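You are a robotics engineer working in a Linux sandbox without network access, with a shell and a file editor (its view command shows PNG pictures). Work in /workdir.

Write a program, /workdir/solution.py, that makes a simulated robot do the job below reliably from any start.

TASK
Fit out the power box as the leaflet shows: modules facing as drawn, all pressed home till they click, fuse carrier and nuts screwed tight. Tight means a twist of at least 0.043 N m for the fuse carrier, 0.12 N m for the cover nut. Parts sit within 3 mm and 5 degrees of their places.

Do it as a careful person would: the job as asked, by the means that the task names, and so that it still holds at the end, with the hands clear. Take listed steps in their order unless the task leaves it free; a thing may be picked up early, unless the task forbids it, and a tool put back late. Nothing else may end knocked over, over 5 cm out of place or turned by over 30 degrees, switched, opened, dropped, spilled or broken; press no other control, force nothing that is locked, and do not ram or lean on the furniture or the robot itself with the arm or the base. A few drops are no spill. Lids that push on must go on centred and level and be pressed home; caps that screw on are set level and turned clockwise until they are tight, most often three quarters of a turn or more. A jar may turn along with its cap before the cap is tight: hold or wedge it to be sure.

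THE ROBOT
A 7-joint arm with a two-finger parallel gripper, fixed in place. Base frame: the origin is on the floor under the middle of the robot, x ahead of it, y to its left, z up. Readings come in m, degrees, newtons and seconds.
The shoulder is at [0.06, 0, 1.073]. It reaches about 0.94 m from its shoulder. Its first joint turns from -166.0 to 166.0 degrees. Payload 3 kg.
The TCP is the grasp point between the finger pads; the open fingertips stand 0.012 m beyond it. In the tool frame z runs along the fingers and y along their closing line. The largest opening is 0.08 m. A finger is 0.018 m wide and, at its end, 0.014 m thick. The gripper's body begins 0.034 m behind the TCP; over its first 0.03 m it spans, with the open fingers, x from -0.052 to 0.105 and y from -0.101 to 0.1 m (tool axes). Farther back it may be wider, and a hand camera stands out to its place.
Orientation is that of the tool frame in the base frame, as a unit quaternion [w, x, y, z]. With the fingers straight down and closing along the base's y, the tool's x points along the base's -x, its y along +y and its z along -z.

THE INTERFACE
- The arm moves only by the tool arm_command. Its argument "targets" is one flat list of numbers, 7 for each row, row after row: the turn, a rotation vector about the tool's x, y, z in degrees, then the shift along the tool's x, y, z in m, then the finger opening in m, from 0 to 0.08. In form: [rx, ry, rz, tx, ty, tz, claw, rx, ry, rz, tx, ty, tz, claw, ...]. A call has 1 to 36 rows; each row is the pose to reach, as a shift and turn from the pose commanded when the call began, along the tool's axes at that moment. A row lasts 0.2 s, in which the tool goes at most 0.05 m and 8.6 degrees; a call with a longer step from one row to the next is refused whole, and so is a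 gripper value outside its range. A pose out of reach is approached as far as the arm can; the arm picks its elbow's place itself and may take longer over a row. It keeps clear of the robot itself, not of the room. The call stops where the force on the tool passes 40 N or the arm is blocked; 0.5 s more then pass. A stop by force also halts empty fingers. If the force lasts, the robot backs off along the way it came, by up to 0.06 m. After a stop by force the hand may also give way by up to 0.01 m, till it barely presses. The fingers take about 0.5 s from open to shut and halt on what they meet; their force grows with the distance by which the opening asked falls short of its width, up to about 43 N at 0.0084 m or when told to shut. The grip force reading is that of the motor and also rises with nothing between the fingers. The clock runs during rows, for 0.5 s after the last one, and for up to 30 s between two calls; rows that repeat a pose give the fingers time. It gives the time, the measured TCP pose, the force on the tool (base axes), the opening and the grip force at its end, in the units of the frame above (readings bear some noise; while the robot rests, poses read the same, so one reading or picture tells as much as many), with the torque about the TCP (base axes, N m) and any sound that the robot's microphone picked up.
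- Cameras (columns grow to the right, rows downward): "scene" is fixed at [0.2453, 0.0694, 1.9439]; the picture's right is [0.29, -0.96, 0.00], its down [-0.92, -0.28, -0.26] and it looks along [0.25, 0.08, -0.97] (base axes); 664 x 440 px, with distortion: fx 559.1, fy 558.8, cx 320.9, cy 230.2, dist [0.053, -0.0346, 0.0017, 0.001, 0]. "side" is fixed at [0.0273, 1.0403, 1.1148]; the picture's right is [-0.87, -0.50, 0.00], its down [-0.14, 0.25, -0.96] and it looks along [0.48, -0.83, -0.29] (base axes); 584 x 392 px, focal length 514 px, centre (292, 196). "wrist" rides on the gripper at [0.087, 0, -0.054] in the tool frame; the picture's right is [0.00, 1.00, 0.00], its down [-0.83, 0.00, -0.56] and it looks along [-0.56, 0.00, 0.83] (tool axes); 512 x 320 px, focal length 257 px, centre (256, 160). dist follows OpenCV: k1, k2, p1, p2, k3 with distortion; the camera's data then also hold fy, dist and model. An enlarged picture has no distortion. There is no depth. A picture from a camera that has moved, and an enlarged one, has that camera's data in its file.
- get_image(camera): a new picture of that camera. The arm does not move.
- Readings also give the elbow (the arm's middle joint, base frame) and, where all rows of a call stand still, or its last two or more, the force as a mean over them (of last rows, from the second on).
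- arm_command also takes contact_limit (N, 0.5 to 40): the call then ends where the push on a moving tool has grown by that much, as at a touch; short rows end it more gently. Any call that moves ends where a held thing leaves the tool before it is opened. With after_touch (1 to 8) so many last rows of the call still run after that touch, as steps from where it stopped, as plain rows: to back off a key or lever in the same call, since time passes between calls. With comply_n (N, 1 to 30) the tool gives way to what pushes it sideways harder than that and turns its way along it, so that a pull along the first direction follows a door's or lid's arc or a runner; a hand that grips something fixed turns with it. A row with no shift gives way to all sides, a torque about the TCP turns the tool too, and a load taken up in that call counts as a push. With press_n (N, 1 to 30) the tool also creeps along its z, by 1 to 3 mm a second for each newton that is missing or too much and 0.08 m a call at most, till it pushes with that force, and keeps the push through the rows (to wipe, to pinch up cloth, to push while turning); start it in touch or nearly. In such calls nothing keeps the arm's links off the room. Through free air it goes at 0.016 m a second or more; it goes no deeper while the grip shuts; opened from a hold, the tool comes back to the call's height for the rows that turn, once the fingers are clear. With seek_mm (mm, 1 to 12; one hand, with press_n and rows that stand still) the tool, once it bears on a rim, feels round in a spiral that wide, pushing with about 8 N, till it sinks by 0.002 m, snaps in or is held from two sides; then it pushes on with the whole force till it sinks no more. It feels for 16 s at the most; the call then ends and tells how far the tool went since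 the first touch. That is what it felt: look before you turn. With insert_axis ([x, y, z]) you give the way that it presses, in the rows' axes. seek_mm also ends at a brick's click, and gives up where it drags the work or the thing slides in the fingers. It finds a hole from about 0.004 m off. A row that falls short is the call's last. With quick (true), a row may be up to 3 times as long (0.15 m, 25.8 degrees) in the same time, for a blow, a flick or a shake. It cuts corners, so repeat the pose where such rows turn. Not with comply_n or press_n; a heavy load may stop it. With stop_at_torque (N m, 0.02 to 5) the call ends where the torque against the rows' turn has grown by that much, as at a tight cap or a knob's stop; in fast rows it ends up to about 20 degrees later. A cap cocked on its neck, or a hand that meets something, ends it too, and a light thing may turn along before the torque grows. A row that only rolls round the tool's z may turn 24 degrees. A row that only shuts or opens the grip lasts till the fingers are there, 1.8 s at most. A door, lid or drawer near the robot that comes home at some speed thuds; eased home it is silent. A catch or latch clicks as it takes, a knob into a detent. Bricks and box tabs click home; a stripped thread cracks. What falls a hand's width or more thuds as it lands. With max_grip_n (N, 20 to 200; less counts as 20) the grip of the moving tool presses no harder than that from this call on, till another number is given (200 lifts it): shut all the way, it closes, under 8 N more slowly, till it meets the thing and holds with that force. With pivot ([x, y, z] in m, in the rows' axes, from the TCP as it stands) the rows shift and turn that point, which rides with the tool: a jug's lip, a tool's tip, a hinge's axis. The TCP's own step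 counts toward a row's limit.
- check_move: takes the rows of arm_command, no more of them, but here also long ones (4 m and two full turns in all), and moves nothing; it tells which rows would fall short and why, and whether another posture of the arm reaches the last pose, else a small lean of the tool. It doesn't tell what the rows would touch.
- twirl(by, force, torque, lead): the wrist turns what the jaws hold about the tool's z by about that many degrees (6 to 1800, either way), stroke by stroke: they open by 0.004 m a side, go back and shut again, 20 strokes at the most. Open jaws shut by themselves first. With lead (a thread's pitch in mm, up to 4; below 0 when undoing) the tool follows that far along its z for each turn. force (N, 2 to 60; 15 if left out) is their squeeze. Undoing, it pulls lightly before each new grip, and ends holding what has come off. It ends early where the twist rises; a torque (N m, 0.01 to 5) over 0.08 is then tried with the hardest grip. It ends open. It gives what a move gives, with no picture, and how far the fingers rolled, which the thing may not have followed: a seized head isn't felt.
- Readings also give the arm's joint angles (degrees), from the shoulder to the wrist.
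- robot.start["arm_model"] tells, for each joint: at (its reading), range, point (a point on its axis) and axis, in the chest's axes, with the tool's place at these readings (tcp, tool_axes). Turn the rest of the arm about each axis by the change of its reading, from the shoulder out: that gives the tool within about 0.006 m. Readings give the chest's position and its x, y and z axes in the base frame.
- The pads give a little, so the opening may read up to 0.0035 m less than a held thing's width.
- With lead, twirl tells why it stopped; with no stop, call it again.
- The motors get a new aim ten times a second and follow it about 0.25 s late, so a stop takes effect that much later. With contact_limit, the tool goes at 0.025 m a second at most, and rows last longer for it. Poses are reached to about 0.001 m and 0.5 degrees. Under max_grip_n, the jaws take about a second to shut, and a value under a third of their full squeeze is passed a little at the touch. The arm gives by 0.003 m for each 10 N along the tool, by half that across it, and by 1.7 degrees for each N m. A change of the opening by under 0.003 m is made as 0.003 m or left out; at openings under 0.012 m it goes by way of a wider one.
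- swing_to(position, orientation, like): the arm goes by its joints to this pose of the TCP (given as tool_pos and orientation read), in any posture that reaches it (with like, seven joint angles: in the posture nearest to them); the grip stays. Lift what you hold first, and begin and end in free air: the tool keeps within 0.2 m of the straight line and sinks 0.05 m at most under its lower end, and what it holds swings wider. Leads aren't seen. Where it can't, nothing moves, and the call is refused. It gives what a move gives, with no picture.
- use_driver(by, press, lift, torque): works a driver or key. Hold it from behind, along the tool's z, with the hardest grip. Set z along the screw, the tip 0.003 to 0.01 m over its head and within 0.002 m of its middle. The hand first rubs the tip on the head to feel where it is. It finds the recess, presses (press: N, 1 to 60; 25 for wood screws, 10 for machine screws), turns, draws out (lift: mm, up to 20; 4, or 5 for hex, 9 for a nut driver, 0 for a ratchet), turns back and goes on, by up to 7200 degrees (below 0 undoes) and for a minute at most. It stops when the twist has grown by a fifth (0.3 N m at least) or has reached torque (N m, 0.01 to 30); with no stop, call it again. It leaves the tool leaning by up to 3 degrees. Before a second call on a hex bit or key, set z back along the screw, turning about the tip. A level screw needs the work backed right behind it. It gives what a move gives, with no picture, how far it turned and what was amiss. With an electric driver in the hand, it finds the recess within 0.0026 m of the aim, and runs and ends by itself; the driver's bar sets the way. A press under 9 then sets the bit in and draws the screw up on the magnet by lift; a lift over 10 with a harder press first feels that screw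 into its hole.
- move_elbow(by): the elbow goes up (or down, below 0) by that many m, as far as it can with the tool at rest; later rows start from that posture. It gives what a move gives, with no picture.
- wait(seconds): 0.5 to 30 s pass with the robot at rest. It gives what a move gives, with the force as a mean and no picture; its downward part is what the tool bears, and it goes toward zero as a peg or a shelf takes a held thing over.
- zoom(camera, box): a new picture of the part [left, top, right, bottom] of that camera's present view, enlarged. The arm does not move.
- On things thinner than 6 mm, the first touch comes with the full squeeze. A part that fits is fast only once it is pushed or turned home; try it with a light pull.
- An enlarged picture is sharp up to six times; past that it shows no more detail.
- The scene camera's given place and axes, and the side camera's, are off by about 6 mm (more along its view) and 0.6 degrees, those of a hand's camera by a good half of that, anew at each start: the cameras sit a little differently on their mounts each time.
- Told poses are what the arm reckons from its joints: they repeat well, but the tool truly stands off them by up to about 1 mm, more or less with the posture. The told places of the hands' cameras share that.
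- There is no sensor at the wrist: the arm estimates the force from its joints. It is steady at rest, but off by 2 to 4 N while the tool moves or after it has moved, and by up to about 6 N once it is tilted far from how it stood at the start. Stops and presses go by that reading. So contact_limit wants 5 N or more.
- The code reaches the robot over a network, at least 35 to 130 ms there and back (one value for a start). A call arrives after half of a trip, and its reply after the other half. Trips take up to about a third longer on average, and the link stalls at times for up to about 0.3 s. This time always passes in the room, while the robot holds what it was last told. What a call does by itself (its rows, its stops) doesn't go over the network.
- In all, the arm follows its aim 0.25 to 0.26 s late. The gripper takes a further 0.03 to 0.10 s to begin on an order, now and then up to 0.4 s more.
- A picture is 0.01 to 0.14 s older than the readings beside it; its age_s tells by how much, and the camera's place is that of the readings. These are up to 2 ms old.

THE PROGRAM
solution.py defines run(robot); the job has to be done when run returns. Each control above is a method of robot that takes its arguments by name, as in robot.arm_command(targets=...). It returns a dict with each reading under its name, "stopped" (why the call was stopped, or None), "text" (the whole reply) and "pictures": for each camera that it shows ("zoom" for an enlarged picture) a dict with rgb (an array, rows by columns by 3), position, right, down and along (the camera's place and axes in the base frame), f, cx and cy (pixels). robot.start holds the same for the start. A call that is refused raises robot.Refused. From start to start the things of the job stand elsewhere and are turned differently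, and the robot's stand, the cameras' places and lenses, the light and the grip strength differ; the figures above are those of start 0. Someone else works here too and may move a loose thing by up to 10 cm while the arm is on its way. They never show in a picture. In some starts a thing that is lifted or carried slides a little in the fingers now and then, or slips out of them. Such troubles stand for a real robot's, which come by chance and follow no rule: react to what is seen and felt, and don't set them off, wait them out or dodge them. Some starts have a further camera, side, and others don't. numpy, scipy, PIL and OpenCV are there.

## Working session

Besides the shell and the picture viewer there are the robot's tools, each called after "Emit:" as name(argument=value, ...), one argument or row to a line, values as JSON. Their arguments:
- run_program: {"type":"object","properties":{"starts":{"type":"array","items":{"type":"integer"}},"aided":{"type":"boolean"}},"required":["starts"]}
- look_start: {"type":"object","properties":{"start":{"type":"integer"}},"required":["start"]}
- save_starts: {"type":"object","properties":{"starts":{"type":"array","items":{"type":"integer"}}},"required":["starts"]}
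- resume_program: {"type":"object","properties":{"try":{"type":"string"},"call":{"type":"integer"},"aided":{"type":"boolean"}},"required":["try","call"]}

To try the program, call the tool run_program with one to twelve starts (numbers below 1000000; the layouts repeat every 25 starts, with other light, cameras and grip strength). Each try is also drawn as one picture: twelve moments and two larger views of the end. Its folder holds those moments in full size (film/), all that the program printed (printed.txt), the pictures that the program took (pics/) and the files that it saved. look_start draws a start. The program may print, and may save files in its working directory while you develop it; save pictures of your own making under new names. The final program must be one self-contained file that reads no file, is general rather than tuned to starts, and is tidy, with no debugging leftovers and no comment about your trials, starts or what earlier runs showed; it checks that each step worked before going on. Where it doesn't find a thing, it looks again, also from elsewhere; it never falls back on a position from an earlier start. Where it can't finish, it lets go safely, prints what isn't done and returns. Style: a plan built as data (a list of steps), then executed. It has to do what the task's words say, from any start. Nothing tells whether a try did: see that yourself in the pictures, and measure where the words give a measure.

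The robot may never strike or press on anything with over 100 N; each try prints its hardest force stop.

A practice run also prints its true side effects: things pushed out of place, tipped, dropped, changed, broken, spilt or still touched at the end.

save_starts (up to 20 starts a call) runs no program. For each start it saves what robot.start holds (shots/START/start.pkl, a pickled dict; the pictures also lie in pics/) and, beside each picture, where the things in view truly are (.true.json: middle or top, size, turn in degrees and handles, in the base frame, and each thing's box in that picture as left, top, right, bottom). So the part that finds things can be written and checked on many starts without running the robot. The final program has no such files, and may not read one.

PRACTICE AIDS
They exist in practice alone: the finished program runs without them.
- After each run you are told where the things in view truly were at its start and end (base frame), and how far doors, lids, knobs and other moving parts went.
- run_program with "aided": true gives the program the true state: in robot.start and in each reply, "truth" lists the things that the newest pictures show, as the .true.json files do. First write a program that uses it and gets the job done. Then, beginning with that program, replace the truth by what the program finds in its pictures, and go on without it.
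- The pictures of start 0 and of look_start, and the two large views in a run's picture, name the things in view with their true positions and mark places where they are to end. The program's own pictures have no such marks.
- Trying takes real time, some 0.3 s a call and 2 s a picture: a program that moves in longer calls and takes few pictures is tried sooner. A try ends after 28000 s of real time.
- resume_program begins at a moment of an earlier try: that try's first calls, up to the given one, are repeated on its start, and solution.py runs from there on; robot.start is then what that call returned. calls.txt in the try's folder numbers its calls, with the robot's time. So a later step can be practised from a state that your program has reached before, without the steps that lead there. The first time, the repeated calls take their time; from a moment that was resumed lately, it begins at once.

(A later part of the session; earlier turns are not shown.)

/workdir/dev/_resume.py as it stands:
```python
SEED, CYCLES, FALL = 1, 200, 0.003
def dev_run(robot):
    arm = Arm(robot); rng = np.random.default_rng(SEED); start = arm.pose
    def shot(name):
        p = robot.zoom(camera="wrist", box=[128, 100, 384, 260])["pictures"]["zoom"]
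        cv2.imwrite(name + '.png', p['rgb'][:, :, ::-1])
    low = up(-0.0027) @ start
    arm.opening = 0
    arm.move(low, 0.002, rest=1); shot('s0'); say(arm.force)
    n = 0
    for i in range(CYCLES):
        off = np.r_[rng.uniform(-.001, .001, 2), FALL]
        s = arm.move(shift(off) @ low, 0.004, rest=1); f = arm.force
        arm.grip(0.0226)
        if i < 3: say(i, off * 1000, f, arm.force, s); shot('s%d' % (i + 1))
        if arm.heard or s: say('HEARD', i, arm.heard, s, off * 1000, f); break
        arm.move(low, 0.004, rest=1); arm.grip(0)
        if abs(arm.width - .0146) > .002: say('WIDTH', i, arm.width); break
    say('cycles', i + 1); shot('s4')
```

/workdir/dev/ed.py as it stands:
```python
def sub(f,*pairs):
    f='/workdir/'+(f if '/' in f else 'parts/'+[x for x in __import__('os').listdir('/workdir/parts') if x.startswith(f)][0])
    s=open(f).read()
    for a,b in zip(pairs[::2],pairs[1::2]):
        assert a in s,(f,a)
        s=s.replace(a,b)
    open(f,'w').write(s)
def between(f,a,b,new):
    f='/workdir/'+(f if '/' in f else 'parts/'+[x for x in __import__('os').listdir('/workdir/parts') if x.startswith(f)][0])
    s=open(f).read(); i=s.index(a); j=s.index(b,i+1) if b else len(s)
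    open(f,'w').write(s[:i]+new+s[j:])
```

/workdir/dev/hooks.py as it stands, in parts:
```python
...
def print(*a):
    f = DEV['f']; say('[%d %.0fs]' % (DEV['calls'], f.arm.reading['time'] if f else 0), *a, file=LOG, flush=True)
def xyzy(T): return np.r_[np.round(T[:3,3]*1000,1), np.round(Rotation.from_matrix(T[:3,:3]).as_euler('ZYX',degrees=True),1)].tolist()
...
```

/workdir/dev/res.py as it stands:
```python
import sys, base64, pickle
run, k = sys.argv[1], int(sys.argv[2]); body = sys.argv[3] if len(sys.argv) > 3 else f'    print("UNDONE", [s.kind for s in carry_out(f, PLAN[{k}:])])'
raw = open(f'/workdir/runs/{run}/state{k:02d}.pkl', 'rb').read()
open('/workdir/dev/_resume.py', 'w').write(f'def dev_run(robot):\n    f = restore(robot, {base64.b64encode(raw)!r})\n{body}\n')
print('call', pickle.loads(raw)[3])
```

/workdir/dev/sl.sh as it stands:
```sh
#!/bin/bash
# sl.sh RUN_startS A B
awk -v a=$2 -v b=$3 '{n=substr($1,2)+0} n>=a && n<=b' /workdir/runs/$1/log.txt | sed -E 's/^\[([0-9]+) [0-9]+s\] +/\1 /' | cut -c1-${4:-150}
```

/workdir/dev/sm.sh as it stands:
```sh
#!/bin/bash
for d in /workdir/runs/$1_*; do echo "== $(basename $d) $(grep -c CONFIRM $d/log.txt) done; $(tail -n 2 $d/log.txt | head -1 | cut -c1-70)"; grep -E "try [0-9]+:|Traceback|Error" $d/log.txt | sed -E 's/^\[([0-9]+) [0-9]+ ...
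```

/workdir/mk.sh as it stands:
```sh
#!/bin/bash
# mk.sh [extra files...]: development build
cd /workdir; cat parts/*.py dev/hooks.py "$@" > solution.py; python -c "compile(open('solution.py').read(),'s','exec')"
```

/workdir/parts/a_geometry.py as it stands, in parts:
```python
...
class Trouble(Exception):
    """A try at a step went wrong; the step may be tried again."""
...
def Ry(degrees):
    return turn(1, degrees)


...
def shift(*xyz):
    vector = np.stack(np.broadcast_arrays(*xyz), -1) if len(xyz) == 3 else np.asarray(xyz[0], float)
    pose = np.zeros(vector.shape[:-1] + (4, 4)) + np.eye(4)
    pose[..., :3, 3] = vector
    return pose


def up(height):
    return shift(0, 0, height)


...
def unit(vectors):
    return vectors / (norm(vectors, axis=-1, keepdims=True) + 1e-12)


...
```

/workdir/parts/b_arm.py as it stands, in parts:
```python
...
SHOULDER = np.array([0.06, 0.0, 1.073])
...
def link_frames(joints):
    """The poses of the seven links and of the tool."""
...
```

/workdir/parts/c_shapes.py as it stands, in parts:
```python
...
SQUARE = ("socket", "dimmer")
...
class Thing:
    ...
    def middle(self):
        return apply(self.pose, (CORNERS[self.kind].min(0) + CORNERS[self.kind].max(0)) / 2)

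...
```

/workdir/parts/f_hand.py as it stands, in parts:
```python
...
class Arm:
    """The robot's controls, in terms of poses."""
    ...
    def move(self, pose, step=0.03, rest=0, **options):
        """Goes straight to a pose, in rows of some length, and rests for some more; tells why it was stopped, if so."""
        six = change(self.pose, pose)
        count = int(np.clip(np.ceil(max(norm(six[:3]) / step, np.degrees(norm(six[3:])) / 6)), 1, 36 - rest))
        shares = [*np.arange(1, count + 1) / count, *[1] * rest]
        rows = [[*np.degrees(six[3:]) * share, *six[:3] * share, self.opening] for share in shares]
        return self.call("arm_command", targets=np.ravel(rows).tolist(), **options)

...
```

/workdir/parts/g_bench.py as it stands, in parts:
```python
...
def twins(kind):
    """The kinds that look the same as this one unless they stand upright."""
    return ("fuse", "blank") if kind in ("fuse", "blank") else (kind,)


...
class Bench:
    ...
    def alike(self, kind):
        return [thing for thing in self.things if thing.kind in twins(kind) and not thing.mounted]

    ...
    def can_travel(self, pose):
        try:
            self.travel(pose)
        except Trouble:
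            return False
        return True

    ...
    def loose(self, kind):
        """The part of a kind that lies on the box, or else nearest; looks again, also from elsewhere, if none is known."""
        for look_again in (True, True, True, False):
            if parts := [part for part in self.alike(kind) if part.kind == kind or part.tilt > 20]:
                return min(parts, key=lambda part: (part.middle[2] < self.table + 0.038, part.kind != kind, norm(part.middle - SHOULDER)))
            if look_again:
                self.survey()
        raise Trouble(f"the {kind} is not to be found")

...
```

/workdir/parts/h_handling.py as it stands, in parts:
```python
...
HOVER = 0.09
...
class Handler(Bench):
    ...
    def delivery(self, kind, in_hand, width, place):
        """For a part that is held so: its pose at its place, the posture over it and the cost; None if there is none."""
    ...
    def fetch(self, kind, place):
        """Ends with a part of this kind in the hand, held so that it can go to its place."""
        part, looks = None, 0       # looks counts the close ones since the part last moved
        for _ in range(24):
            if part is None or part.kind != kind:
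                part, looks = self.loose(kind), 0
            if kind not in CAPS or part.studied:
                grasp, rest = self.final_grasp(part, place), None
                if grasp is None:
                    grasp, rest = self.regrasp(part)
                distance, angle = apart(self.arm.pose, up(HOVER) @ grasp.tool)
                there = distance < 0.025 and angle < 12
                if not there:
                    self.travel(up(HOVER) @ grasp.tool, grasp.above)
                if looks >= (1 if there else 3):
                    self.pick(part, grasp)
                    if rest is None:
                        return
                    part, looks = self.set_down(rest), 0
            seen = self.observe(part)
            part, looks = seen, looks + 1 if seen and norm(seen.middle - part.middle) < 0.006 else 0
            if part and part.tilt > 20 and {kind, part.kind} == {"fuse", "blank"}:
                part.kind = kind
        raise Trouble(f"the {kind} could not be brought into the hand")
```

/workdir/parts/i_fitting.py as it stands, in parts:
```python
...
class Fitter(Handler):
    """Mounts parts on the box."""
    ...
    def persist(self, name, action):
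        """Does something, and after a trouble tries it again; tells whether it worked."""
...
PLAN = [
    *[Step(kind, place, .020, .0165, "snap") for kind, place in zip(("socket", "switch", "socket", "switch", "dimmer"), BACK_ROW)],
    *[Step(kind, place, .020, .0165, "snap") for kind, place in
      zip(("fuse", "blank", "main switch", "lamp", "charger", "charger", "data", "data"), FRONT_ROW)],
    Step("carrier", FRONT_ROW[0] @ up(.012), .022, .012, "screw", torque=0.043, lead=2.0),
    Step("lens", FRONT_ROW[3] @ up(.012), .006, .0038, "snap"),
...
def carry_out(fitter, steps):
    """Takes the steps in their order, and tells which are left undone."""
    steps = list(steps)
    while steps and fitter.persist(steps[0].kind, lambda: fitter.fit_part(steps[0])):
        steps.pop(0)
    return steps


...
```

Emit:
resume_program(
  try="034_start68",
  call=673,
)

```text
start 68: the program ran to its end; ended at 1984 s after 806 calls; force stops 1, the hardest at 40 N; side effects: pb carrier is still touched; picture: runs/038_start68/film.png
truly, at the start (base frame, m): cover plate middle [0.735, 0.249, 0.753], turned -131.0 degrees; socket module middle [0.387, 0.68, 0.756], turned 111.0 degrees; switch module middle [0.116, 0.533, 0.75], turned 135.0 degrees; socket module middle [0.431, 0.259, 0.756], turned -34.0 degrees; switch module middle [0.343, 0.391, 0.75], turned 23.0 degrees; dimmer module middle [0.197, 0.546, 0.76], turned 155.0 degrees; fuse module middle [0.409, 0.491, 0.752], turned 110.0 degrees; blank module middle [0.149, 0.688, 0.75], turned 105.0 degrees; main switch module middle [0.229, 0.71, 0.75], turned -114.0 degrees; lamp module middle [0.185, 0.794, 0.751], turned 94.0 degrees; charger module middle [0.091, 0.614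, 0.75], turned -101.0 degrees; charger module middle [0.515, 0.582, 0.75], turned -17.0 degrees; data module middle [0.348, 0.607, 0.75], turned 85.0 degrees; data module middle [0.316, 0.783, 0.75], turned -87.0 degrees; dimmer knob middle [0.502, 0.153, 0.776], turned -124.0 degrees; lamp lens middle [0.539, 0.127, 0.774], turned -124.0 degrees
truly, at the end (base frame, m): cover plate middle [0.735, 0.249, 0.753], turned -131.0 degrees; socket module middle [0.553, 0.412, 0.781], turned -45.0 degrees; switch module middle [0.578, 0.388, 0.783], turned -45.0 degrees; socket module middle [0.504, 0.46, 0.781], turned -45.0 degrees; switch module middle [0.529, 0.436, 0.783], turned -45.0 degrees; dimmer module middle [0.602, 0.363, 0.786], turned -45.0 degrees; fuse module middle [0.441, 0.413, 0.781], turned 135.0 degrees; blank module middle [0.458, 0.397, 0.781], turned -45.0 degrees; main switch module middle [0.474, 0.381, 0.783], turned -45.0 degrees; lamp module middle [0.49, 0.365, 0.784], turned 135.0 degrees; charger module middle [0.506, 0.349, 0.781], turned -45.0 degrees; charger module middle [0.523, 0.332, 0.781], turned -45.0 degrees; data module middle [0.539, 0.316, 0.781], turned -45.0 degrees; data module middle [0.555, 0.3, 0.781], turned -45.0 degrees; dimmer knob middle [0.502, 0.153, 0.776], turned -124.0 degrees; lamp lens middle [0.539, 0.127, 0.774], turned -124.0 degrees
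[-0.4 -4.8 -0.9]
0 [0.  0.9 3. ] [-1.9 -5.7 -3.8] [-0.6 -2.6 -2.1] None
1 [-0.7  0.9  3. ] [-0.5 -5.  -2.1] [-2.2 -3.9  0.2] None
2 [-0.4 -0.2  3. ] [-0.8 -4.9 -2.5] [-1.9 -3.5 -2.7] None
cycles 200
```

```bash
cd /workdir && python - <<'E'
import cv2,numpy as np
ims=[cv2.imread(f'/workdir/runs/038_start68/s{i}.png') for i in (0,1,3,4)]
ims=[cv2.resize(i,(448,280),interpolation=cv2.INTER_AREA) for i in ims if i is not None]
cv2.imwrite('/workdir/v/a.png',np.hstack(ims))
E
```

```text
(no output)
```

View /workdir/v/a.png

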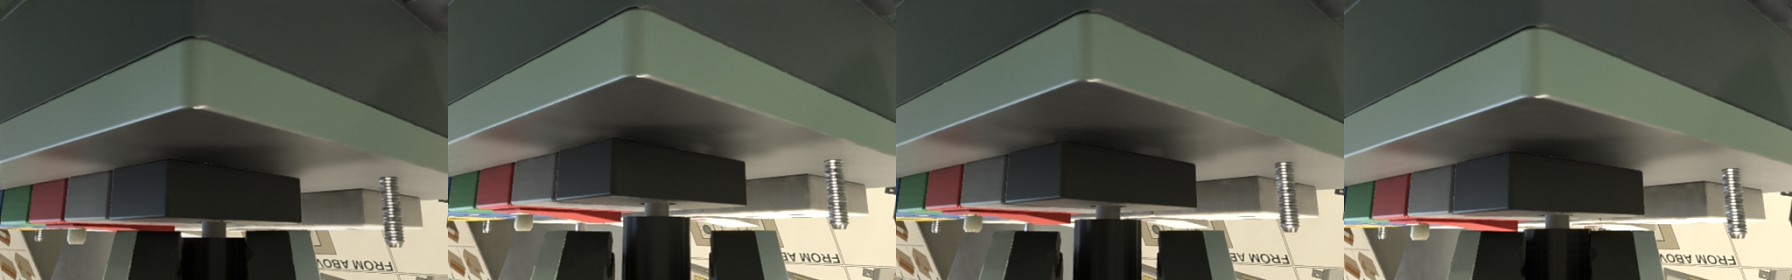

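```bash
cd /workdir && python - <<'E'
exec(open('dev/ed.py').read())
sub('g_', '''    """The kinds that look the same as this one unless they stand upright."""
    return ("fuse", "blank") if kind in ("fuse", "blank") else (kind,)
''', '''    """The kinds that may look the same as this one unless they stand upright."""
    return next((pair for pair in (("fuse", "blank"), SQUARE) if kind in pair), (kind,))


def may_be(part, kind):
    return part.kind == kind or part.tilt > 20 and part.kind in twins(kind)
''')
sub('g_', '''            if parts := [part for part in self.alike(kind) if part.kind == kind or part.tilt > 20]:
                return min(parts, key=lambda part: (part.middle[2] < self.table + 0.038, part.kind != kind, norm(part.middle - SHOULDER)))
''', '''            if parts := [part for part in self.alike(kind) if may_be(part, kind)]:
                part = min(parts, key=lambda part: (part.middle[2] < self.table + 0.038, part.kind != kind, norm(part.middle - SHOULDER)))
                part.kind = kind
                return part
''')
sub('h_', '''            if part and part.tilt > 20 and {kind, part.kind} == {"fuse", "blank"}:
''', '''            if part and may_be(part, kind):
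''')
E
cat dev/x3.py; python dev/res.py 034_start73 2 '    f.things.remove(f.loose("socket")); f.recover(); print("UNDONE", [s.kind for s in carry_out(f, PLAN[2:5])])' && ./mk.sh dev/_resume.py
```

```text
def dev_run(robot):
    f = Fitter(Arm(robot), [s.kind for s in PLAN]); arm = f.arm
    seed = int(abs(arm.joints[0]) * 10 + abs(arm.joints[3]) * 1000 + robot.start['pictures']['wrist']['rgb'].sum() % 1000); rng = np.random.default_rng(seed)
    todo = [PLAN[i] for i in (*rng.choice([0, 2, 4, 5, 6, 7, 8, 9, 10, 11, 12], 2, replace=False), 13, *rng.choice([14, 15, 17, 18], 2, replace=False), 16)]
    old = Fitter.insert; globals()['TRIES'] = 6
    def insert(self, step):
        if not any(s is step for s in todo): return old(self, step)
        todo[:] = [s for s in todo if s is not step]
        pose, above, _ = self.delivery(step.kind, self.held.pose, arm.width, self.box @ step.place)
        self.travel(up(HOVER) @ pose @ inv(self.held.pose), above)
        local = (inv(self.box) @ pose)[:3, 3]
        if step.kind == 'cover': d = np.r_[rng.uniform(-.1, .1), rng.uniform(-.06, 0.02), .05]; yaw = rng.uniform(-40, 40)
        else: d = np.r_[-local[:2] * rng.uniform(0, .6) + rng.normal(size=2) * .008, step.entry + .02 + .012 * (step.kind == 'nut')]; yaw = rng.uniform(-30, 30)
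        if step.kind != 'cover' and rng.random() < .3: d = np.r_[rng.normal(size=2) * .001, step.entry + .007]; yaw = 0
        arm.glide(shift(self.box[:3, :3] @ d) @ pose @ Rz(yaw) @ inv(self.held.pose), rest=1)
        print('DROP', step.kind, xyzy(inv(self.box) @ arm.pose @ self.held.pose))
        arm.grip(.08); self.held = None
        raise Trouble('injected drop')
    Fitter.insert = insert
    undone = carry_out(f, PLAN) if f.persist("looking round", f.look_round) else PLAN
    f.persist("clearing the hand", f.stand_clear)
    print("Not done: " + ", ".join(step.kind for step in undone) if undone else "The power box is fitted out.")
call 113
```

Emit:
resume_program(
  try="034_start73",
  call=120,
)

```text
start 73: the program ran to its end; ended at 421 s after 147 calls; force stops 0; side effects: none; picture: runs/039_start73/film.png
truly, at the start (base frame, m): cover plate middle [0.66, -0.173, 0.753], turned -83.0 degrees; socket module middle [0.482, 0.109, 0.756], turned 143.0 degrees; switch module middle [0.681, 0.356, 0.75], turned -53.0 degrees; socket module middle [0.605, 0.37, 0.756], turned 85.0 degrees; switch module middle [0.465, 0.21, 0.75], turned 141.0 degrees; dimmer module middle [0.76, 0.548, 0.76], turned -169.0 degrees; fuse module middle [0.537, 0.486, 0.751], turned 173.0 degrees; blank module middle [0.674, 0.446, 0.75], turned 20.0 degrees; main switch module middle [0.766, 0.373, 0.75], turned 124.0 degrees; lamp module middle [0.745, 0.181, 0.751], turned -176.0 degrees; charger module middle [0.673, 0.561, 0.75], turned 26.0 degrees; charger module middle [0.47, 0.31, 0.75], turned -120.0 degrees; data module middle [0.565, 0.605, 0.75], turned 109.0 degrees; data module middle [0.462, 0.395, 0.75], turned -154.0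 degrees; dimmer knob middle [0.52, 0.019, 0.776], turned -179.0 degrees; lamp lens middle [0.52, -0.026, 0.774], turned -179.0 degrees
truly, at the end (base frame, m): cover plate middle [0.66, -0.173, 0.753], turned -83.0 degrees; socket module middle [0.682, 0.219, 0.781], turned -90.0 degrees; switch module middle [0.683, 0.115, 0.783], turned -90.0 degrees; socket module middle [0.682, 0.15, 0.781], turned -90.0 degrees; switch module middle [0.683, 0.184, 0.783], turned -90.0 degrees; dimmer module middle [0.682, 0.081, 0.786], turned -90.0 degrees; fuse module middle [0.537, 0.486, 0.751], turned 173.0 degrees; blank module middle [0.674, 0.446, 0.75], turned 20.0 degrees; main switch module middle [0.766, 0.373, 0.75], turned 124.0 degrees; lamp module middle [0.745, 0.181, 0.751], turned -176.0 degrees; charger module middle [0.673, 0.561, 0.75], turned 26.0 degrees; charger module middle [0.47, 0.31, 0.75], turned -120.0 degrees; data module middle [0.565, 0.605, 0.75], turned 109.0 degrees; data module middle [0.462, 0.395, 0.75], turned -154.0 degrees; dimmer knob middle [0.52, 0.019, 0.776], turned -179.0 degrees; lamp lens middle [0.52, -0.026, 0.774], turned -179.0 degrees
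```

```bash
cd /workdir && dev/sl.sh 039_start73 0 900 160 | grep -v "box seen\|in hand\|ease\|press\|touch" | awk '!/saw (cover|rack|nut|lens|knob|carrier|data|charger|lamp|main|blank|fuse)/' | head -60
```

```text
113 WITHDRAW None 0.0 [-114.7, -22.7, 74.1, -119.2, -4.2, 179.3]
131 saw dimmer 3918 [-226.1, -22.9, -32.9, -55.9, 0.2, 179.7] 
133 saw dimmer 5617 [-397.6, 115.0, -24.9, -79.1, -0.1, -0.2] 
134 saw switch 2911 [-208.0, 34.9, -34.1, 37.4, -80.9, -0.1] 
138 SURVEY () missing ['socket']
138 STEP 2 socket real 256
140 saw dimmer 3660 [-225.6, -21.9, -33.1, -55.8, 0.0, 179.9] 
144 picked socket width 43.8 of 45.0 pitch -25 cost 2.5
150 set down [-228.1, -77.3, -20.4, -53.4, 0.0, 103.0] pitch 52
151 saw socket 1606 [-219.2, -71.8, -22.8, -54.7, 0.0, 80.9] 
155 saw socket 2233 [-219.1, -72.0, -22.8, -54.9, 0.0, 81.0] 
159 picked socket width 44.7 of 45.0 pitch 45 cost 1.0
166 set down [-225.0, -75.0, -25.0, -113.4, -0.0, -0.0] pitch -36
167 saw socket 3098 [-228.8, -73.9, -25.0, -114.2, -0.1, -0.3] 
170 saw socket 5100 [-228.0, -73.8, -25.1, -114.1, -0.1, 0.0] 
174 picked socket width 44.1 of 45.0 pitch -0 cost 0.6
182 > arm_command  | snap
188 CONFIRM socket 4501 (np.True_, np.True_) [-0.3 -0.1 -0. ] [-0.  -0.1  0.1]
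188 STEP 3 switch real 363
190 saw switch 2509 [-208.3, 35.6, -33.8, 37.7, -80.0, -0.4] 
194 picked switch width 44.1 of 45.0 pitch 45 cost 1.6
201 set down [-225.0, -75.0, -25.0, -23.3, 0.0, -0.0] pitch -35
202 saw switch 1651 [-226.4, -75.2, -25.0, -24.0, 0.0, 0.1] 
205 saw switch 2594 [-226.6, -75.4, -25.0, -23.4, 0.1, -0.0] 
209 picked switch width 44.1 of 45.0 pitch -0 cost 0.4
220 > arm_command  | snap
225 CONFIRM switch 2026 (np.True_, np.True_) [-0.2  0.6 -0. ] [-0.2  0.1 -0. ]
225 STEP 4 dimmer real 433
227 saw dimmer 4116 [-398.1, 115.5, -25.0, -78.8, 0.1, -0.0] 
231 picked dimmer width 45.0 of 45.0 pitch 45 cost 1.8
236 set down [-225.0, -75.0, -25.0, -143.4, -0.0, -0.0] pitch 45
237 saw dimmer 5099 [-225.0, -75.2, -25.0, -143.9, -0.2, -0.0] 
239 saw dimmer 4836 [-225.7, -75.3, -25.1, -143.9, -0.1, 0.0] 
243 picked dimmer width 44.1 of 45.0 pitch -0 cost 0.3
255 > arm_command  | snap
260 CONFIRM dimmer 3839 (np.True_, np.True_) [ 0.5  0.1 -0.3] [-0.3 -0.  -0. ]
260 UNDONE []
260 END real 512
```

```bash
cd /workdir && rm -rf runs/02[0-8]_* runs/01[0-9]_*/pics && cat > dev/x6.py <<'E'
def dev_run(robot):
    f = Fitter(Arm(robot), [s.kind for s in PLAN]); arm = f.arm
    rng = np.random.default_rng(int(robot.start['pictures']['wrist']['rgb'].sum() % 100000))
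    todo = [s for s in PLAN if rng.random() < (0.8 if s.kind == 'carrier' else 0.5)]
    old = Fitter.insert; globals()['TRIES'] = 4
    def insert(self, step):
        if not any(s is step for s in todo): return old(self, step)
        todo[:] = [s for s in todo if s is not step]
        pose, above, _ = self.delivery(step.kind, self.held.pose, arm.width, self.box @ step.place)
        goal = up(HOVER) @ pose @ inv(self.held.pose); share = rng.uniform(0.1, 1)
        mid = link_frames(arm.joints + share * (above - arm.joints))[-1]
        mid = mid @ Ry(rng.uniform(-20, 20) * (step.kind != 'cover'))
        if not self.can_travel(mid): return old(self, step)
        print('DROP', step.kind, xyzy(inv(self.box) @ arm.pose @ self.held.pose))
        arm.opening = arm.width + .004; self.held = None
        arm.move(shift(unit((goal - arm.pose)[:3, 3] * [1, 1, 0]) * 0.03) @ arm.pose, 0.01)
        raise Trouble('injected drop')
    Fitter.insert = insert
    f.persist("looking round", f.look_round); lost = []
    for step in PLAN:
        if {'carrier': 'fuse', 'lens': 'lamp', 'knob': 'dimmer', 'nut': 'cover'}.get(step.kind) in lost or step.kind == 'cover' and lost: continue
        if carry_out(f, [step]):
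            print('LOST', step.kind); lost.append(step.kind); f.wanted.remove(step.kind); f.shunned, f.surveys, f.entered = [], 0, None
            f.persist('withdraw', f.withdraw)
    f.persist("clearing the hand", f.stand_clear)
    print("Lost:", lost)
E
./mk.sh dev/x6.py
```

```text
(no output)
```

Emit:
run_program(
  starts=[1,3,5,8,11,14,17,22],
)

```text
start 1: the program ran to its end; ended at 4300 s after 2188 calls; force stops 1, the hardest at 42 N; side effects: none; picture: runs/040_start1/film.png
truly, at the start (base frame, m): cover plate middle [0.13, -0.588, 0.753], turned -137.0 degrees; socket module middle [0.273, -0.208, 0.756], turned 96.0 degrees; switch module middle [0.478, -0.262, 0.75], turned -127.0 degrees; socket module middle [0.639, -0.176, 0.756], turned -61.0 degrees; switch module middle [0.415, -0.054, 0.75], turned -171.0 degrees; dimmer module middle [0.783, -0.262, 0.76], turned 115.0 degrees; fuse module middle [0.313, -0.128, 0.751], turned -160.0 degrees; blank module middle [0.587, -0.244, 0.75], turned 40.0 degrees; main switch module middle [0.588, -0.354, 0.75], turned -166.0 degrees; lamp module middle [0.517, -0.026, 0.751], turned -147.0 degrees; charger module middle [0.446, 0.027, 0.75], turned -152.0 degrees; charger module middle [0.701, -0.101, 0.75], turned -63.0 degrees; data module middle [0.722, 0.013, 0.75], turned 162.0 degrees; data module middle [0.554, -0.171, 0.75], turned -38.0 degrees; dimmer knob middle [0.042, -0.364, 0.776], turned 151.0 degrees; lamp lens middle [0.02, -0.404, 0.774], turned 151.0 degrees
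truly, at the end (base frame, m): cover plate middle [0.13, -0.588, 0.753], turned -137.0 degrees; socket module middle [0.425, -0.327, 0.781], turned -135.0 degrees; switch module middle [0.401, -0.352, 0.784], turned -135.0 degrees; socket module middle [0.376, -0.376, 0.781], turned -135.0 degrees; switch module middle [0.706, 0.225, 0.75], turned -123.0 degrees; dimmer module middle [0.327, -0.425, 0.786], turned -135.0 degrees; fuse module middle [0.378, -0.264, 0.781], turned -135.0 degrees; blank module middle [0.362, -0.281, 0.781], turned 45.0 degrees; main switch module middle [0.346, -0.297, 0.783], turned -135.0 degrees; lamp module middle [0.33, -0.313, 0.784], turned -135.0 degrees; charger module middle [0.313, -0.33, 0.781], turned -136.0 degrees; charger module middle [0.297, -0.346, 0.782], turned -135.0 degrees; data module middle [0.264, -0.378, 0.781], turned -135.0 degrees; data module middle [0.281, -0.362, 0.781], turned -135.0 degrees; dimmer knob middle [0.327, -0.425, 0.805], turned 85.0 degrees; lamp lens middle [0.33, -0.313, 0.804], turned 53.0 degrees

start 3: the program ran to its end; ended at 2260 s after 1149 calls; force stops 0; side effects: none; picture: runs/040_start3/film.png
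truly, at the start (base frame, m): cover plate middle [0.633, -0.323, 0.753], turned 114.0 degrees; socket module middle [0.684, 0.221, 0.756], turned -7.0 degrees; switch module middle [0.4, 0.449, 0.75], turned 145.0 degrees; socket module middle [0.666, 0.293, 0.756], turned -147.0 degrees; switch module middle [0.735, 0.119, 0.75], turned -8.0 degrees; dimmer module middle [0.465, 0.541, 0.76], turned -122.0 degrees; fuse module middle [0.84, 0.395, 0.751], turned 153.0 degrees; blank module middle [0.511, 0.213, 0.75], turned -154.0 degrees; main switch module middle [0.532, 0.304, 0.75], turned 60.0 degrees; lamp module middle [0.461, 0.115, 0.751], turned 34.0 degrees; charger module middle [0.685, 0.373, 0.75], turned 30.0 degrees; charger module middle [0.441, 0.291, 0.75], turned -172.0 degrees; data module middle [0.438, 0.36, 0.75], turned -157.0 degrees; data module middle [0.585, 0.223, 0.75], turned 108.0 degrees; dimmer knob middle [0.426, -0.083, 0.776], turned -175.0 degrees; lamp lens middle [0.43, -0.128, 0.774], turned -175.0 degrees
truly, at the end (base frame, m): cover plate middle [0.594, 0.05, 0.798], turned 90.0 degrees; socket module middle [0.632, 0.119, 0.781], turned -90.0 degrees; switch module middle [0.633, 0.084, 0.783], turned -91.0 degrees; socket module middle [0.632, 0.05, 0.781], turned -90.0 degrees; switch module middle [0.633, 0.016, 0.783], turned -90.0 degrees; dimmer module middle [0.632, -0.019, 0.786], turned -90.0 degrees; fuse module middle [0.554, 0.131, 0.782], turned 91.0 degrees; blank module middle [0.555, 0.107, 0.781], turned 90.0 degrees; main switch module middle [0.555, 0.085, 0.783], turned -90.0 degrees; lamp module middle [0.555, 0.061, 0.784], turned -90.0 degrees; charger module middle [0.555, 0.016, 0.781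], turned -90.0 degrees; charger module middle [0.555, 0.038, 0.781], turned 90.0 degrees; data module middle [0.555, -0.008, 0.781], turned -90.0 degrees; data module middle [0.555, -0.03, 0.781], turned -90.0 degrees; dimmer knob middle [0.632, -0.019, 0.805], turned -157.0 degrees; lamp lens middle [0.555, 0.061, 0.804], turned -55.0 degrees

start 5: the program ran to its end; ended at 3147 s after 1673 calls; force stops 0; side effects: pb main7 on the floor; picture: runs/040_start5/film.png
truly, at the start (base frame, m): cover plate middle [0.359, -0.73, 0.753], turned 133.0 degrees; socket module middle [0.363, -0.298, 0.756], turned -74.0 degrees; switch module middle [0.7, -0.19, 0.75], turned -108.0 degrees; socket module middle [0.515, -0.16, 0.756], turned 51.0 degrees; switch module middle [0.618, -0.466, 0.75], turned 175.0 degrees; dimmer module middle [0.928, -0.128, 0.76], turned -53.0 degrees; fuse module middle [0.718, -0.385, 0.751], turned -45.0 degrees; blank module middle [0.46, -0.245, 0.75], turned 176.0 degrees; main switch module middle [0.698, 0.034, 0.75], turned -49.0 degrees; lamp module middle [0.609, -0.162, 0.751], turned -163.0 degrees; charger module middle [0.618, -0.043, 0.75], turned 60.0 degrees; charger module middle [0.766, -0.266, 0.75], turned -147.0 degrees; data module middle [0.682, -0.097, 0.75], turned -137.0 degrees; data module middle [0.821, -0.112, 0.75], turned 126.0 degrees; dimmer knob middle [0.258, -0.411, 0.776], turned 140.0 degrees; lamp lens middle [0.229, -0.445, 0.774], turned 140.0 degrees
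truly, at the end (base frame, m): cover plate middle [0.36, -0.73, 0.753], turned 133.0 degrees; socket module middle [0.602, -0.363, 0.781], turned -135.0 degrees; switch module middle [0.578, -0.388, 0.783], turned -135.0 degrees; socket module middle [0.553, -0.412, 0.781], turned -135.0 degrees; switch module middle [0.529, -0.436, 0.783], turned -135.0 degrees; dimmer module middle [0.504, -0.46, 0.786], turned -135.0 degrees; fuse module middle [0.555, -0.299, 0.781], turned 45.0 degrees; blank module middle [0.539, -0.316, 0.781], turned -135.0 degrees; main switch module middle [0.078, 0.902, 0.016], turned -10.0 degrees; lamp module middle [0.506, -0.349, 0.784], turned 45.0 degrees; charger module middle [0.49, -0.365, 0.781], turned 45.0 degrees; charger module middle [0.474, -0.381, 0.781], turned -135.0 degrees; data module middle [0.458, -0.397, 0.781], turned -135.0 degrees; data module middle [0.441, -0.414, 0.781], turned -135.0 degrees; dimmer knob middle [0.504, -0.46, 0.805], turned 156.0 degrees; lamp lens middle [0.506, -0.349, 0.804], turned -122.0 degrees

start 8: the program ran to its end; ended at 3566 s after 1896 calls; force stops 0; side effects: none; picture: runs/040_start8/film.png
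truly, at the start (base frame, m): cover plate middle [0.708, 0.259, 0.753], turned 110.0 degrees; socket module middle [0.224, 0.479, 0.756], turned 9.0 degrees; switch module middle [0.528, 0.559, 0.75], turned 23.0 degrees; socket module middle [0.128, 0.752, 0.756], turned 64.0 degrees; switch module middle [0.328, 0.364, 0.75], turned -166.0 degrees; dimmer module middle [0.028, 0.612, 0.76], turned -126.0 degrees; fuse module middle [0.088, 0.658, 0.751], turned -125.0 degrees; blank module middle [0.239, 0.76, 0.75], turned 158.0 degrees; main switch module middle [0.23, 0.669, 0.75], turned -59.0 degrees; lamp module middle [0.163, 0.432, 0.751], turned -80.0 degrees; charger module middle [0.004, 0.737, 0.75], turned 134.0 degrees; charger module middle [0.42, 0.694, 0.75], turned 7.0 degrees; data module middle [0.35, 0.736, 0.75], turned 144.0 degrees; data module middle [0.166, 0.559, 0.75], turned 33.0 degrees; dimmer knob middle [0.451, 0.234, 0.776], turned -142.0 degrees; lamp lens middle [0.479, 0.199, 0.774], turned -142.0 degrees
truly, at the end (base frame, m): cover plate middle [0.708, 0.259, 0.753], turned 110.0 degrees; socket module middle [0.363, 0.602, 0.781], turned -45.0 degrees; switch module middle [0.041, 0.16, 0.062], turned 69.0 degrees; socket module middle [0.411, 0.553, 0.781], turned -45.0 degrees; switch module middle [0.387, 0.578, 0.783], turned -45.0 degrees; dimmer module middle [0.46, 0.504, 0.786], turned -45.0 degrees; fuse module middle [0.299, 0.555, 0.781], turned 135.0 degrees; blank module middle [0.316, 0.539, 0.781], turned -45.0 degrees; main switch module middle [0.332, 0.523, 0.783], turned -45.0 degrees; lamp module middle [0.349, 0.506, 0.784], turned -45.0 degrees; charger module middle [0.236, 0.582, 0.761],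 turned 138.0 degrees; charger module middle [0.381, 0.474, 0.781], turned 135.0 degrees; data module middle [0.414, 0.441, 0.781], turned -45.0 degrees; data module middle [0.397, 0.458, 0.781], turned -45.0 degrees; dimmer knob middle [0.46, 0.504, 0.805], turned 143.0 degrees; lamp lens middle [0.113, 0.113, 0.053], turned 33.0 degrees

start 11: the program ran to its end; ended at 4641 s after 2546 calls; force stops 3, the hardest at 40 N; side effects: none; picture: runs/040_start11/film.png
truly, at the start (base frame, m): cover plate middle [0.568, -0.292, 0.753], turned 83.0 degrees; socket module middle [0.322, 0.2, 0.756], turned 34.0 degrees; switch module middle [0.619, 0.197, 0.75], turned -56.0 degrees; socket module middle [0.498, 0.313, 0.756], turned 108.0 degrees; switch module middle [0.435, 0.42, 0.75], turned -152.0 degrees; dimmer module middle [0.507, 0.539, 0.76], turned -145.0 degrees; fuse module middle [0.325, 0.071, 0.751], turned 86.0 degrees; blank module middle [0.545, 0.227, 0.75], turned 46.0 degrees; main switch module middle [0.369, 0.489, 0.75], turned -72.0 degrees; lamp module middle [0.619, -0.032, 0.751], turned 134.0 degrees; charger module middle [0.396, 0.284, 0.75], turned -16.0 degrees; charger module middle [0.441, 0.202, 0.75], turned 145.0 degrees; data module middle [0.604, 0.115, 0.75], turned 119.0 degrees; data module middle [0.307, -0.053, 0.75], turned 104.0 degrees; dimmer knob middle [0.336, -0.235, 0.776], turned -172.0 degrees; lamp lens middle [0.343, -0.28, 0.774], turned -172.0 degrees
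truly, at the end (base frame, m):

start 14: the program ran to its end; ended at 1937 s after 1195 calls; force stops 0; side effects: none; picture: runs/040_start14/film.png
truly, at the start (base frame, m): cover plate middle [0.647, -0.201, 0.753], turned -163.0 degrees; socket module middle [0.422, 0.108, 0.756], turned -154.0 degrees; switch module middle [0.501, 0.366, 0.75], turned 92.0 degrees; socket module middle [0.61, 0.354, 0.756], turned -130.0 degrees; switch module middle [0.445, 0.195, 0.75], turned 136.0 degrees; dimmer module middle [0.656, 0.553, 0.76], turned 20.0 degrees; fuse module middle [0.687, 0.632, 0.751], turned 36.0 degrees; blank module middle [0.52, 0.435, 0.75], turned 131.0 degrees; main switch module middle [0.415, 0.54, 0.75], turned 65.0 degrees; lamp module middle [0.479, 0.608, 0.751], turned -160.0 degrees; charger module middle [0.439, 0.433, 0.75], turned 14.0 degrees; charger module middle [0.394, 0.263, 0.75], turned -165.0 degrees; data module middle [0.688, 0.322, 0.75], turned -110.0 degrees; data module middle [0.737, 0.427, 0.75], turned -79.0 degrees; dimmer knob middle [0.433, -0.067, 0.776], turned -180.0 degrees; lamp lens middle [0.433, -0.112, 0.774], turned -180.0 degrees
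truly, at the end (base frame, m): cover plate middle [0.694, 0.119, 0.793], turned -90.0 degrees; socket module middle [0.632, 0.219, 0.781], turned -90.0 degrees; switch module middle [0.633, 0.116, 0.783], turned -90.0 degrees; socket module middle [0.632, 0.15, 0.781], turned -90.0 degrees; switch module middle [0.632, 0.185, 0.783], turned -89.0 degrees; dimmer module middle [0.632, 0.081, 0.786], turned -90.0 degrees; fuse module middle [0.554, 0.23, 0.781], turned -90.0 degrees; blank module middle [0.555, 0.208, 0.781], turned 90.0 degrees; main switch module middle [0.555, 0.185, 0.783], turned -90.0 degrees; lamp module middle [0.555, 0.161, 0.784], turned 90.0 degrees; charger module middle [0.555, 0.115, 0.781], turned 90.0 degrees; charger module middle [0.555, 0.138, 0.781], turned 90.0 degrees; data module middle [0.555, 0.092, 0.781], turned -90.0 degrees; data module middle [0.555, 0.07, 0.781], turned -90.0 degrees; dimmer knob middle [0.632, 0.081, 0.805], turned -24.0 degrees; lamp lens middle [0.555, 0.161, 0.804], turned 16.0 degrees

start 17: the program ran to its end; ended at 2999 s after 1566 calls; force stops 1, the hardest at 60 N; side effects: none; picture: runs/040_start17/film.png
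truly, at the start (base frame, m): cover plate middle [0.796, 0.079, 0.753], turned 137.0 degrees; socket module middle [0.364, 0.455, 0.756], turned 75.0 degrees; switch module middle [0.384, 0.57, 0.75], turned -145.0 degrees; socket module middle [0.247, 0.679, 0.756], turned 82.0 degrees; switch module middle [0.211, 0.462, 0.75], turned -86.0 degrees; dimmer module middle [0.15, 0.529, 0.76], turned 14.0 degrees; fuse module middle [0.288, 0.505, 0.751], turned 135.0 degrees; blank module middle [0.255, 0.405, 0.75], turned 170.0 degrees; main switch module middle [0.255, 0.806, 0.75], turned -130.0 degrees; lamp module middle [0.366, 0.803, 0.751], turned 119.0 degrees; charger module middle [0.371, 0.684, 0.75], turned 64.0 degrees; charger module middle [0.319, 0.357, 0.75], turned -23.0 degrees; data module middle [0.489, 0.587, 0.75], turned 135.0 degrees; data module middle [0.397, 0.29, 0.75], turned -142.0 degrees; dimmer knob middle [0.549, 0.132, 0.776], turned -146.0 degrees; lamp lens middle [0.574, 0.095, 0.774], turned -146.0 degrees
truly, at the end (base frame, m): cover plate middle [0.525, 0.384, 0.798], turned 135.0 degrees; socket module middle [0.504, 0.46, 0.781], turned -45.0 degrees; switch module middle [0.577, 0.388, 0.783], turned -45.0 degrees; socket module middle [0.553, 0.412, 0.781], turned -45.0 degrees; switch module middle [0.529, 0.436, 0.783], turned -45.0 degrees; dimmer module middle [0.602, 0.363, 0.786], turned -45.0 degrees; fuse module middle [0.441, 0.413, 0.781], turned -45.0 degrees; blank module middle [0.457, 0.398, 0.781], turned 135.0 degrees; main switch module middle [0.474, 0.381, 0.783], turned -45.0 degrees; lamp module middle [0.49, 0.365, 0.784], turned -45.0 degrees; charger module middle [0.523, 0.332, 0.781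], turned -45.0 degrees; charger module middle [0.506, 0.349, 0.781], turned -45.0 degrees; data module middle [0.555, 0.3, 0.781], turned -45.0 degrees; data module middle [0.539, 0.316, 0.781], turned -45.0 degrees; dimmer knob middle [0.602, 0.363, 0.805], turned 51.0 degrees; lamp lens middle [0.49, 0.365, 0.804], turned -102.0 degrees

start 22: the program ran to its end; ended at 3201 s after 1586 calls; force stops 1, the hardest at 46 N; side effects: none; picture: runs/040_start22/film.png
truly, at the start (base frame, m): cover plate middle [0.09, -0.69, 0.753], turned 64.0 degrees; socket module middle [0.599, -0.085, 0.756], turned -60.0 degrees; switch module middle [0.659, -0.023, 0.75], turned -173.0 degrees; socket module middle [0.471, -0.259, 0.756], turned -175.0 degrees; switch module middle [0.389, -0.073, 0.75], turned 4.0 degrees; dimmer module middle [0.668, -0.213, 0.76], turned -91.0 degrees; fuse module middle [0.368, -0.196, 0.751], turned -52.0 degrees; blank module middle [0.157, -0.291, 0.75], turned -179.0 degrees; main switch module middle [0.614, 0.025, 0.75], turned -63.0 degrees; lamp module middle [0.2, -0.178, 0.751], turned -151.0 degrees; charger module middle [0.511, -0.011, 0.75], turned -27.0 degrees; charger module middle [0.445, 0.03, 0.75], turned 74.0 degrees; data module middle [0.546, -0.204, 0.75], turned 14.0 degrees; data module middle [0.526, -0.317, 0.75], turned 179.0 degrees; dimmer knob middle [0.017, -0.438, 0.776], turned 125.0 degrees; lamp lens middle [-0.02, -0.464, 0.774], turned 125.0 degrees
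truly, at the end (base frame, m): cover plate middle [0.09, -0.69, 0.753], turned 64.0 degrees; socket module middle [0.341, -0.412, 0.781], turned -135.0 degrees; switch module middle [0.317, -0.436, 0.783], turned -135.0 degrees; socket module middle [0.39, -0.363, 0.781], turned -135.0 degrees; switch module middle [0.366, -0.388, 0.783], turned -135.0 degrees; dimmer module middle [0.59, -0.411, 0.765], turned 129.0 degrees; fuse module middle [0.343, -0.299, 0.781], turned 45.0 degrees; blank module middle [0.327, -0.316, 0.781], turned 45.0 degrees; main switch module middle [0.31, -0.332, 0.783], turned -135.0 degrees; lamp module middle [0.294, -0.349, 0.784], turned 45.0 degrees; charger module middle [0.262, -0.381, 0.781], turned 45.0 degrees; charger module middle [0.278, -0.365, 0.781], turned 45.0 degrees; data module middle [0.245, -0.398, 0.781], turned -135.0 degrees; data module middle [0.229, -0.414, 0.781], turned -135.0 degrees; dimmer knob middle [0.017, -0.438, 0.776], turned 125.0 degrees; lamp lens middle [0.294, -0.349, 0.804], turned -69.0 degrees
```

```bash
cd /workdir; for d in runs/040_*; do echo "== $d drops $(grep -c DROP $d/log.txt) $(grep 'Lost:' $d/log.txt | cut -c1-80)"; grep -E "try [0-9]+:|Traceback|LOST" $d/log.txt | grep -v "injected" | sed -E 's/^\[([0-9]+) [0-9]+s\]/\1/; s/try [0-9]+: //; s/the hand was stopped: (stopped in row [0-9]+: )?//' | cut -c1-75 | awk '{k=$0; sub(/^[0-9]+ /,"",k); if(k==p){n++} else {if(n>0)printf " (x%d more)",n; printf "%s%s", (NR>1?"; ":""), $0; n=0}; p=k} END{if(n>0)printf " (x%d more)",n; print ""}'; done
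```

```text
== runs/040_start1 drops 12 [2186 4300s] Lost: ['switch']
501 switch, the switch is not to be found (x3 more); 1083 LOST switch; 1270 blank, the hand met something on its way down to the blank; 1350 main switch, the jaws missed the main switch
== runs/040_start11 drops 12 [2544 4641s] Lost: ['socket']
275 socket, the socket could not be brought into the hand (x3 more); 1080 LOST socket; 1298 dimmer, the jaws missed the dimmer; 1819 charger, the jaws missed the charger; 1885 charger, the hand met something on its way down to the charger; 1983 data, the hand met something on its way down to the data
== runs/040_start14 drops 7 [1195 1937s] Lost: ['cover']
55 socket, the held thing left the tool; the commanded pose is now the meas; 193 switch, the held thing left the tool; the commanded pose is now the mea (x1 more); 873 carrier, the held thing left the tool; the commanded pose is now the me; 1098 cover, there is no way to take the cover (x2 more); 1192 LOST cover
== runs/040_start17 drops 9 [1566 2999s] Lost: []
542 fuse, the held thing left the tool; the commanded pose is now the measu; 645 blank, the held thing left the tool; the commanded pose is now the meas (x1 more); 1241 data, the held thing left the tool; the commanded pose is now the meas
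== runs/040_start22 drops 8 [1586 3201s] Lost: ['dimmer']
448 dimmer, the dimmer is not to be found (x2 more); 863 LOST dimmer; 871 fuse, the jaws missed the fuse
== runs/040_start3 drops 7 [1148 2260s] Lost: []
930 carrier, the carrier is no longer in its place
== runs/040_start5 drops 9 [1673 3147s] Lost: ['main switch']
217 socket, the socket has left the hand; 460 main switch, the held thing left the tool; the commanded pose is now th; 612 main switch, the main switch is not to be found (x2 more); 934 LOST main switch; 1028 charger, the held thing left the tool; the commanded pose is now the m; 1427 lens, the jaws missed the lens
== runs/040_start8 drops 8 [1896 3566s] Lost: ['switch', 'charger', 'lens']
312 switch, the jaws missed the switch; 499 switch, the switch is not to be found (x1 more); 671 LOST switch; 775 main switch, the held thing left the tool; the commanded pose is now th; 912 charger, the jaws missed the charger (x2 more); 977 LOST charger; 989 charger, the held thing left the tool; the commanded pose is now the me; 1207 data, the held thing left the tool; the commanded pose is now the meas (x1 more); 1371 carrier, the carrier didn't go into its place; 1518 lens, the jaws missed the lens; 1574 lens, the hand met something on its way down to the lens (x1 more); 1758 LOST lens
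```

```bash
cd /workdir && f() { dev/sl.sh $1 $2 $3 150 | grep -E "DROP|try |picked|set down|saw $4|SURVEY" | head -${5:-22}; echo; }; f 040_start11 40 200 "(socket|dimmer)" 34; f 040_start22 270 400 "(socket|dimmer)" 10; f 040_start8 860 977 charger 20; f 040_start14 1060 1130 cover 12
```

```text
42 saw dimmer 5540 [-538.8, 13.8, -24.5, -55.0, 0.1, -0.1] 
43 SURVEY () missing []
45 saw socket 5403 [-200.0, -170.8, -24.7, 124.3, -0.3, 0.0] 
49 picked socket width 44.5 of 45.0 pitch 25 cost 0.8
54 set down [-200.0, -150.0, -25.0, 95.2, 0.0, 0.1] pitch 25
55 saw socket 4822 [-200.1, -149.8, -25.0, 95.4, -0.3, 0.1] 
59 picked socket width 44.2 of 45.0 pitch 15 cost 0.6
64 set down [-200.0, -150.0, -25.0, 95.2, 0.0, 0.1] pitch 15
65 saw socket 3896 [-199.7, -149.3, -25.0, 94.9, 0.0, 0.1] 
69 picked socket width 44.0 of 45.0 pitch 15 cost 0.6
74 set down [-200.0, -150.0, -25.0, 95.2, 0.0, 0.1] pitch 15
75 saw socket 3801 [-199.9, -149.7, -25.0, 95.1, -0.0, 0.1] 
79 picked socket width 44.0 of 45.0 pitch 15 cost 0.6
84 set down [-200.0, -150.0, -25.0, 95.2, 0.0, 0.1] pitch 15
85 saw socket 3913 [-200.0, -149.9, -25.0, 95.5, 0.1, 0.0] 
89 picked socket width 44.0 of 45.0 pitch 15 cost 0.6
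94 set down [-200.0, -150.0, -25.0, 95.2, 0.0, 0.1] pitch 15
95 saw socket 3910 [-199.8, -150.0, -25.0, 95.1, 0.0, 0.1] 
99 picked socket width 44.0 of 45.0 pitch 15 cost 0.6
104 set down [-200.0, -150.0, -25.0, 95.2, 0.0, 0.1] pitch 15
105 saw socket 4040 [-199.8, -150.3, -25.0, 95.0, -0.1, 0.1] 
109 picked socket width 44.0 of 45.0 pitch 15 cost 0.6
114 set down [-200.0, -150.0, -25.0, 95.2, 0.0, 0.1] pitch 16
115 saw socket 3901 [-199.7, -150.4, -25.0, 95.5, 0.1, 0.1] 
119 picked socket width 44.0 of 45.0 pitch 15 cost 0.6
124 set down [-200.0, -150.0, -25.0, 95.2, 0.0, 0.1] pitch 15
125 saw socket 3938 [-199.4, -150.4, -25.0, 95.2, 0.1, 0.1] 
129 picked socket width 44.2 of 45.0 pitch 15 cost 0.6
134 set down [-200.0, -150.0, -25.0, 95.2, 0.0, 0.1] pitch 15
135 saw socket 3849 [-199.6, -149.5, -25.0, 95.3, 0.1, 0.1] 
139 picked socket width 44.0 of 45.0 pitch 15 cost 0.6
144 set down [-200.0, -150.0, -25.0, 95.2, 0.0, 0.1] pitch 15
145 saw socket 3708 [-200.5, -149.4, -25.0, 95.3, 0.1, 0.0] 
149 picked socket width 44.0 of 45.0 pitch 15 cost 0.6

293 saw dimmer 0 [23.3, -45.3, 11.0, -0.7, -0.0, -0.0] REJECTED
293 saw dimmer 0 [87.0, -39.8, 10.7, 3.3, 79.7, 2.3] REJECTED
301 SURVEY () missing ['dimmer']
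317 saw dimmer 519 [-178.0, 234.5, -22.2, 83.5, 77.4, -0.2] REJECTED
322 saw dimmer 52 [99.2, 62.7, -25.0, 179.8, 0.0, 0.0] REJECTED
324 saw dimmer -101 [103.6, -61.0, -25.0, -179.9, 0.0, 0.0] REJECTED
325 saw dimmer 301 [2.5, 72.2, -22.8, -0.1, -0.0, -81.0] REJECTED
326 saw dimmer 274 [58.2, 72.1, -22.8, 90.1, 81.0, 0.0] REJECTED
346 saw dimmer 0 [-1.8, -63.6, 3.6, 89.8, 0.1, -0.0] REJECTED
354 SURVEY () missing ['dimmer']

869 saw charger 6540 [-415.1, -120.4, -34.0, -1.7, 80.9, -0.6] 
873 picked charger width 45.0 of 45.1 pitch -25 cost 0.5
879 set down [-325.0, -150.0, -25.0, 16.1, 0.0, 0.1] pitch 56
880 saw charger 4680 [-325.1, -150.2, -25.0, -164.4, -0.0, -0.1] 
882 saw charger 5262 [-325.4, -150.4, -25.0, -164.5, -0.1, -0.0] 
886 picked charger width 44.0 of 45.0 pitch -0 cost 0.2
887 DROP charger [-163.7, -69.0, 79.1, -171.7, 12.9, -0.2]
888 charger, try 1: injected drop
902 saw charger 5969 [-96.0, 140.8, -33.9, -128.7, 81.0, -0.3] 
903 saw charger 2719 [-147.1, -46.7, -23.1, -174.3, -0.2, 76.0] 
907 SURVEY () missing []
909 saw charger 3942 [-147.3, -45.6, -23.3, -174.9, -0.3, 74.0] 
912 charger, try 2: the jaws missed the charger
927 saw charger 3877 [-147.5, -51.7, -23.1, -174.9, -0.1, 75.1] 
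928 saw charger 5548 [-96.1, 141.4, -33.9, -128.7, 81.1, -0.3] 
931 saw charger 73 [110.4, 67.9, -33.0, -178.2, -0.0, 179.9] REJECTED
934 SURVEY () missing []
936 saw charger 3661 [-147.5, -51.6, -23.2, -175.2, -0.2, 74.0] 
939 charger, try 3: the jaws missed the charger
950 saw charger 5299 [-96.6, 141.8, -33.9, -128.5, 81.1, -0.2] 

1067 saw cover 17421 [350.0, 57.3, -45.7, 107.3, 0.1, 0.1] 
1071 picked cover width 11.5 of 12.0 pitch 0 cost 0.2
1072 DROP cover [34.0, 17.1, 86.3, 171.8, 0.2, 0.2]
1073 cover, try 1: injected drop
1094 saw cover 15480 [39.9, 119.8, -45.0, -169.7, -0.1, 0.0] 
1098 SURVEY () missing []
1098 cover, try 2: there is no way to take the cover
1121 saw cover 15246 [33.1, 102.9, -45.0, -177.4, -0.1, 0.1] 
```

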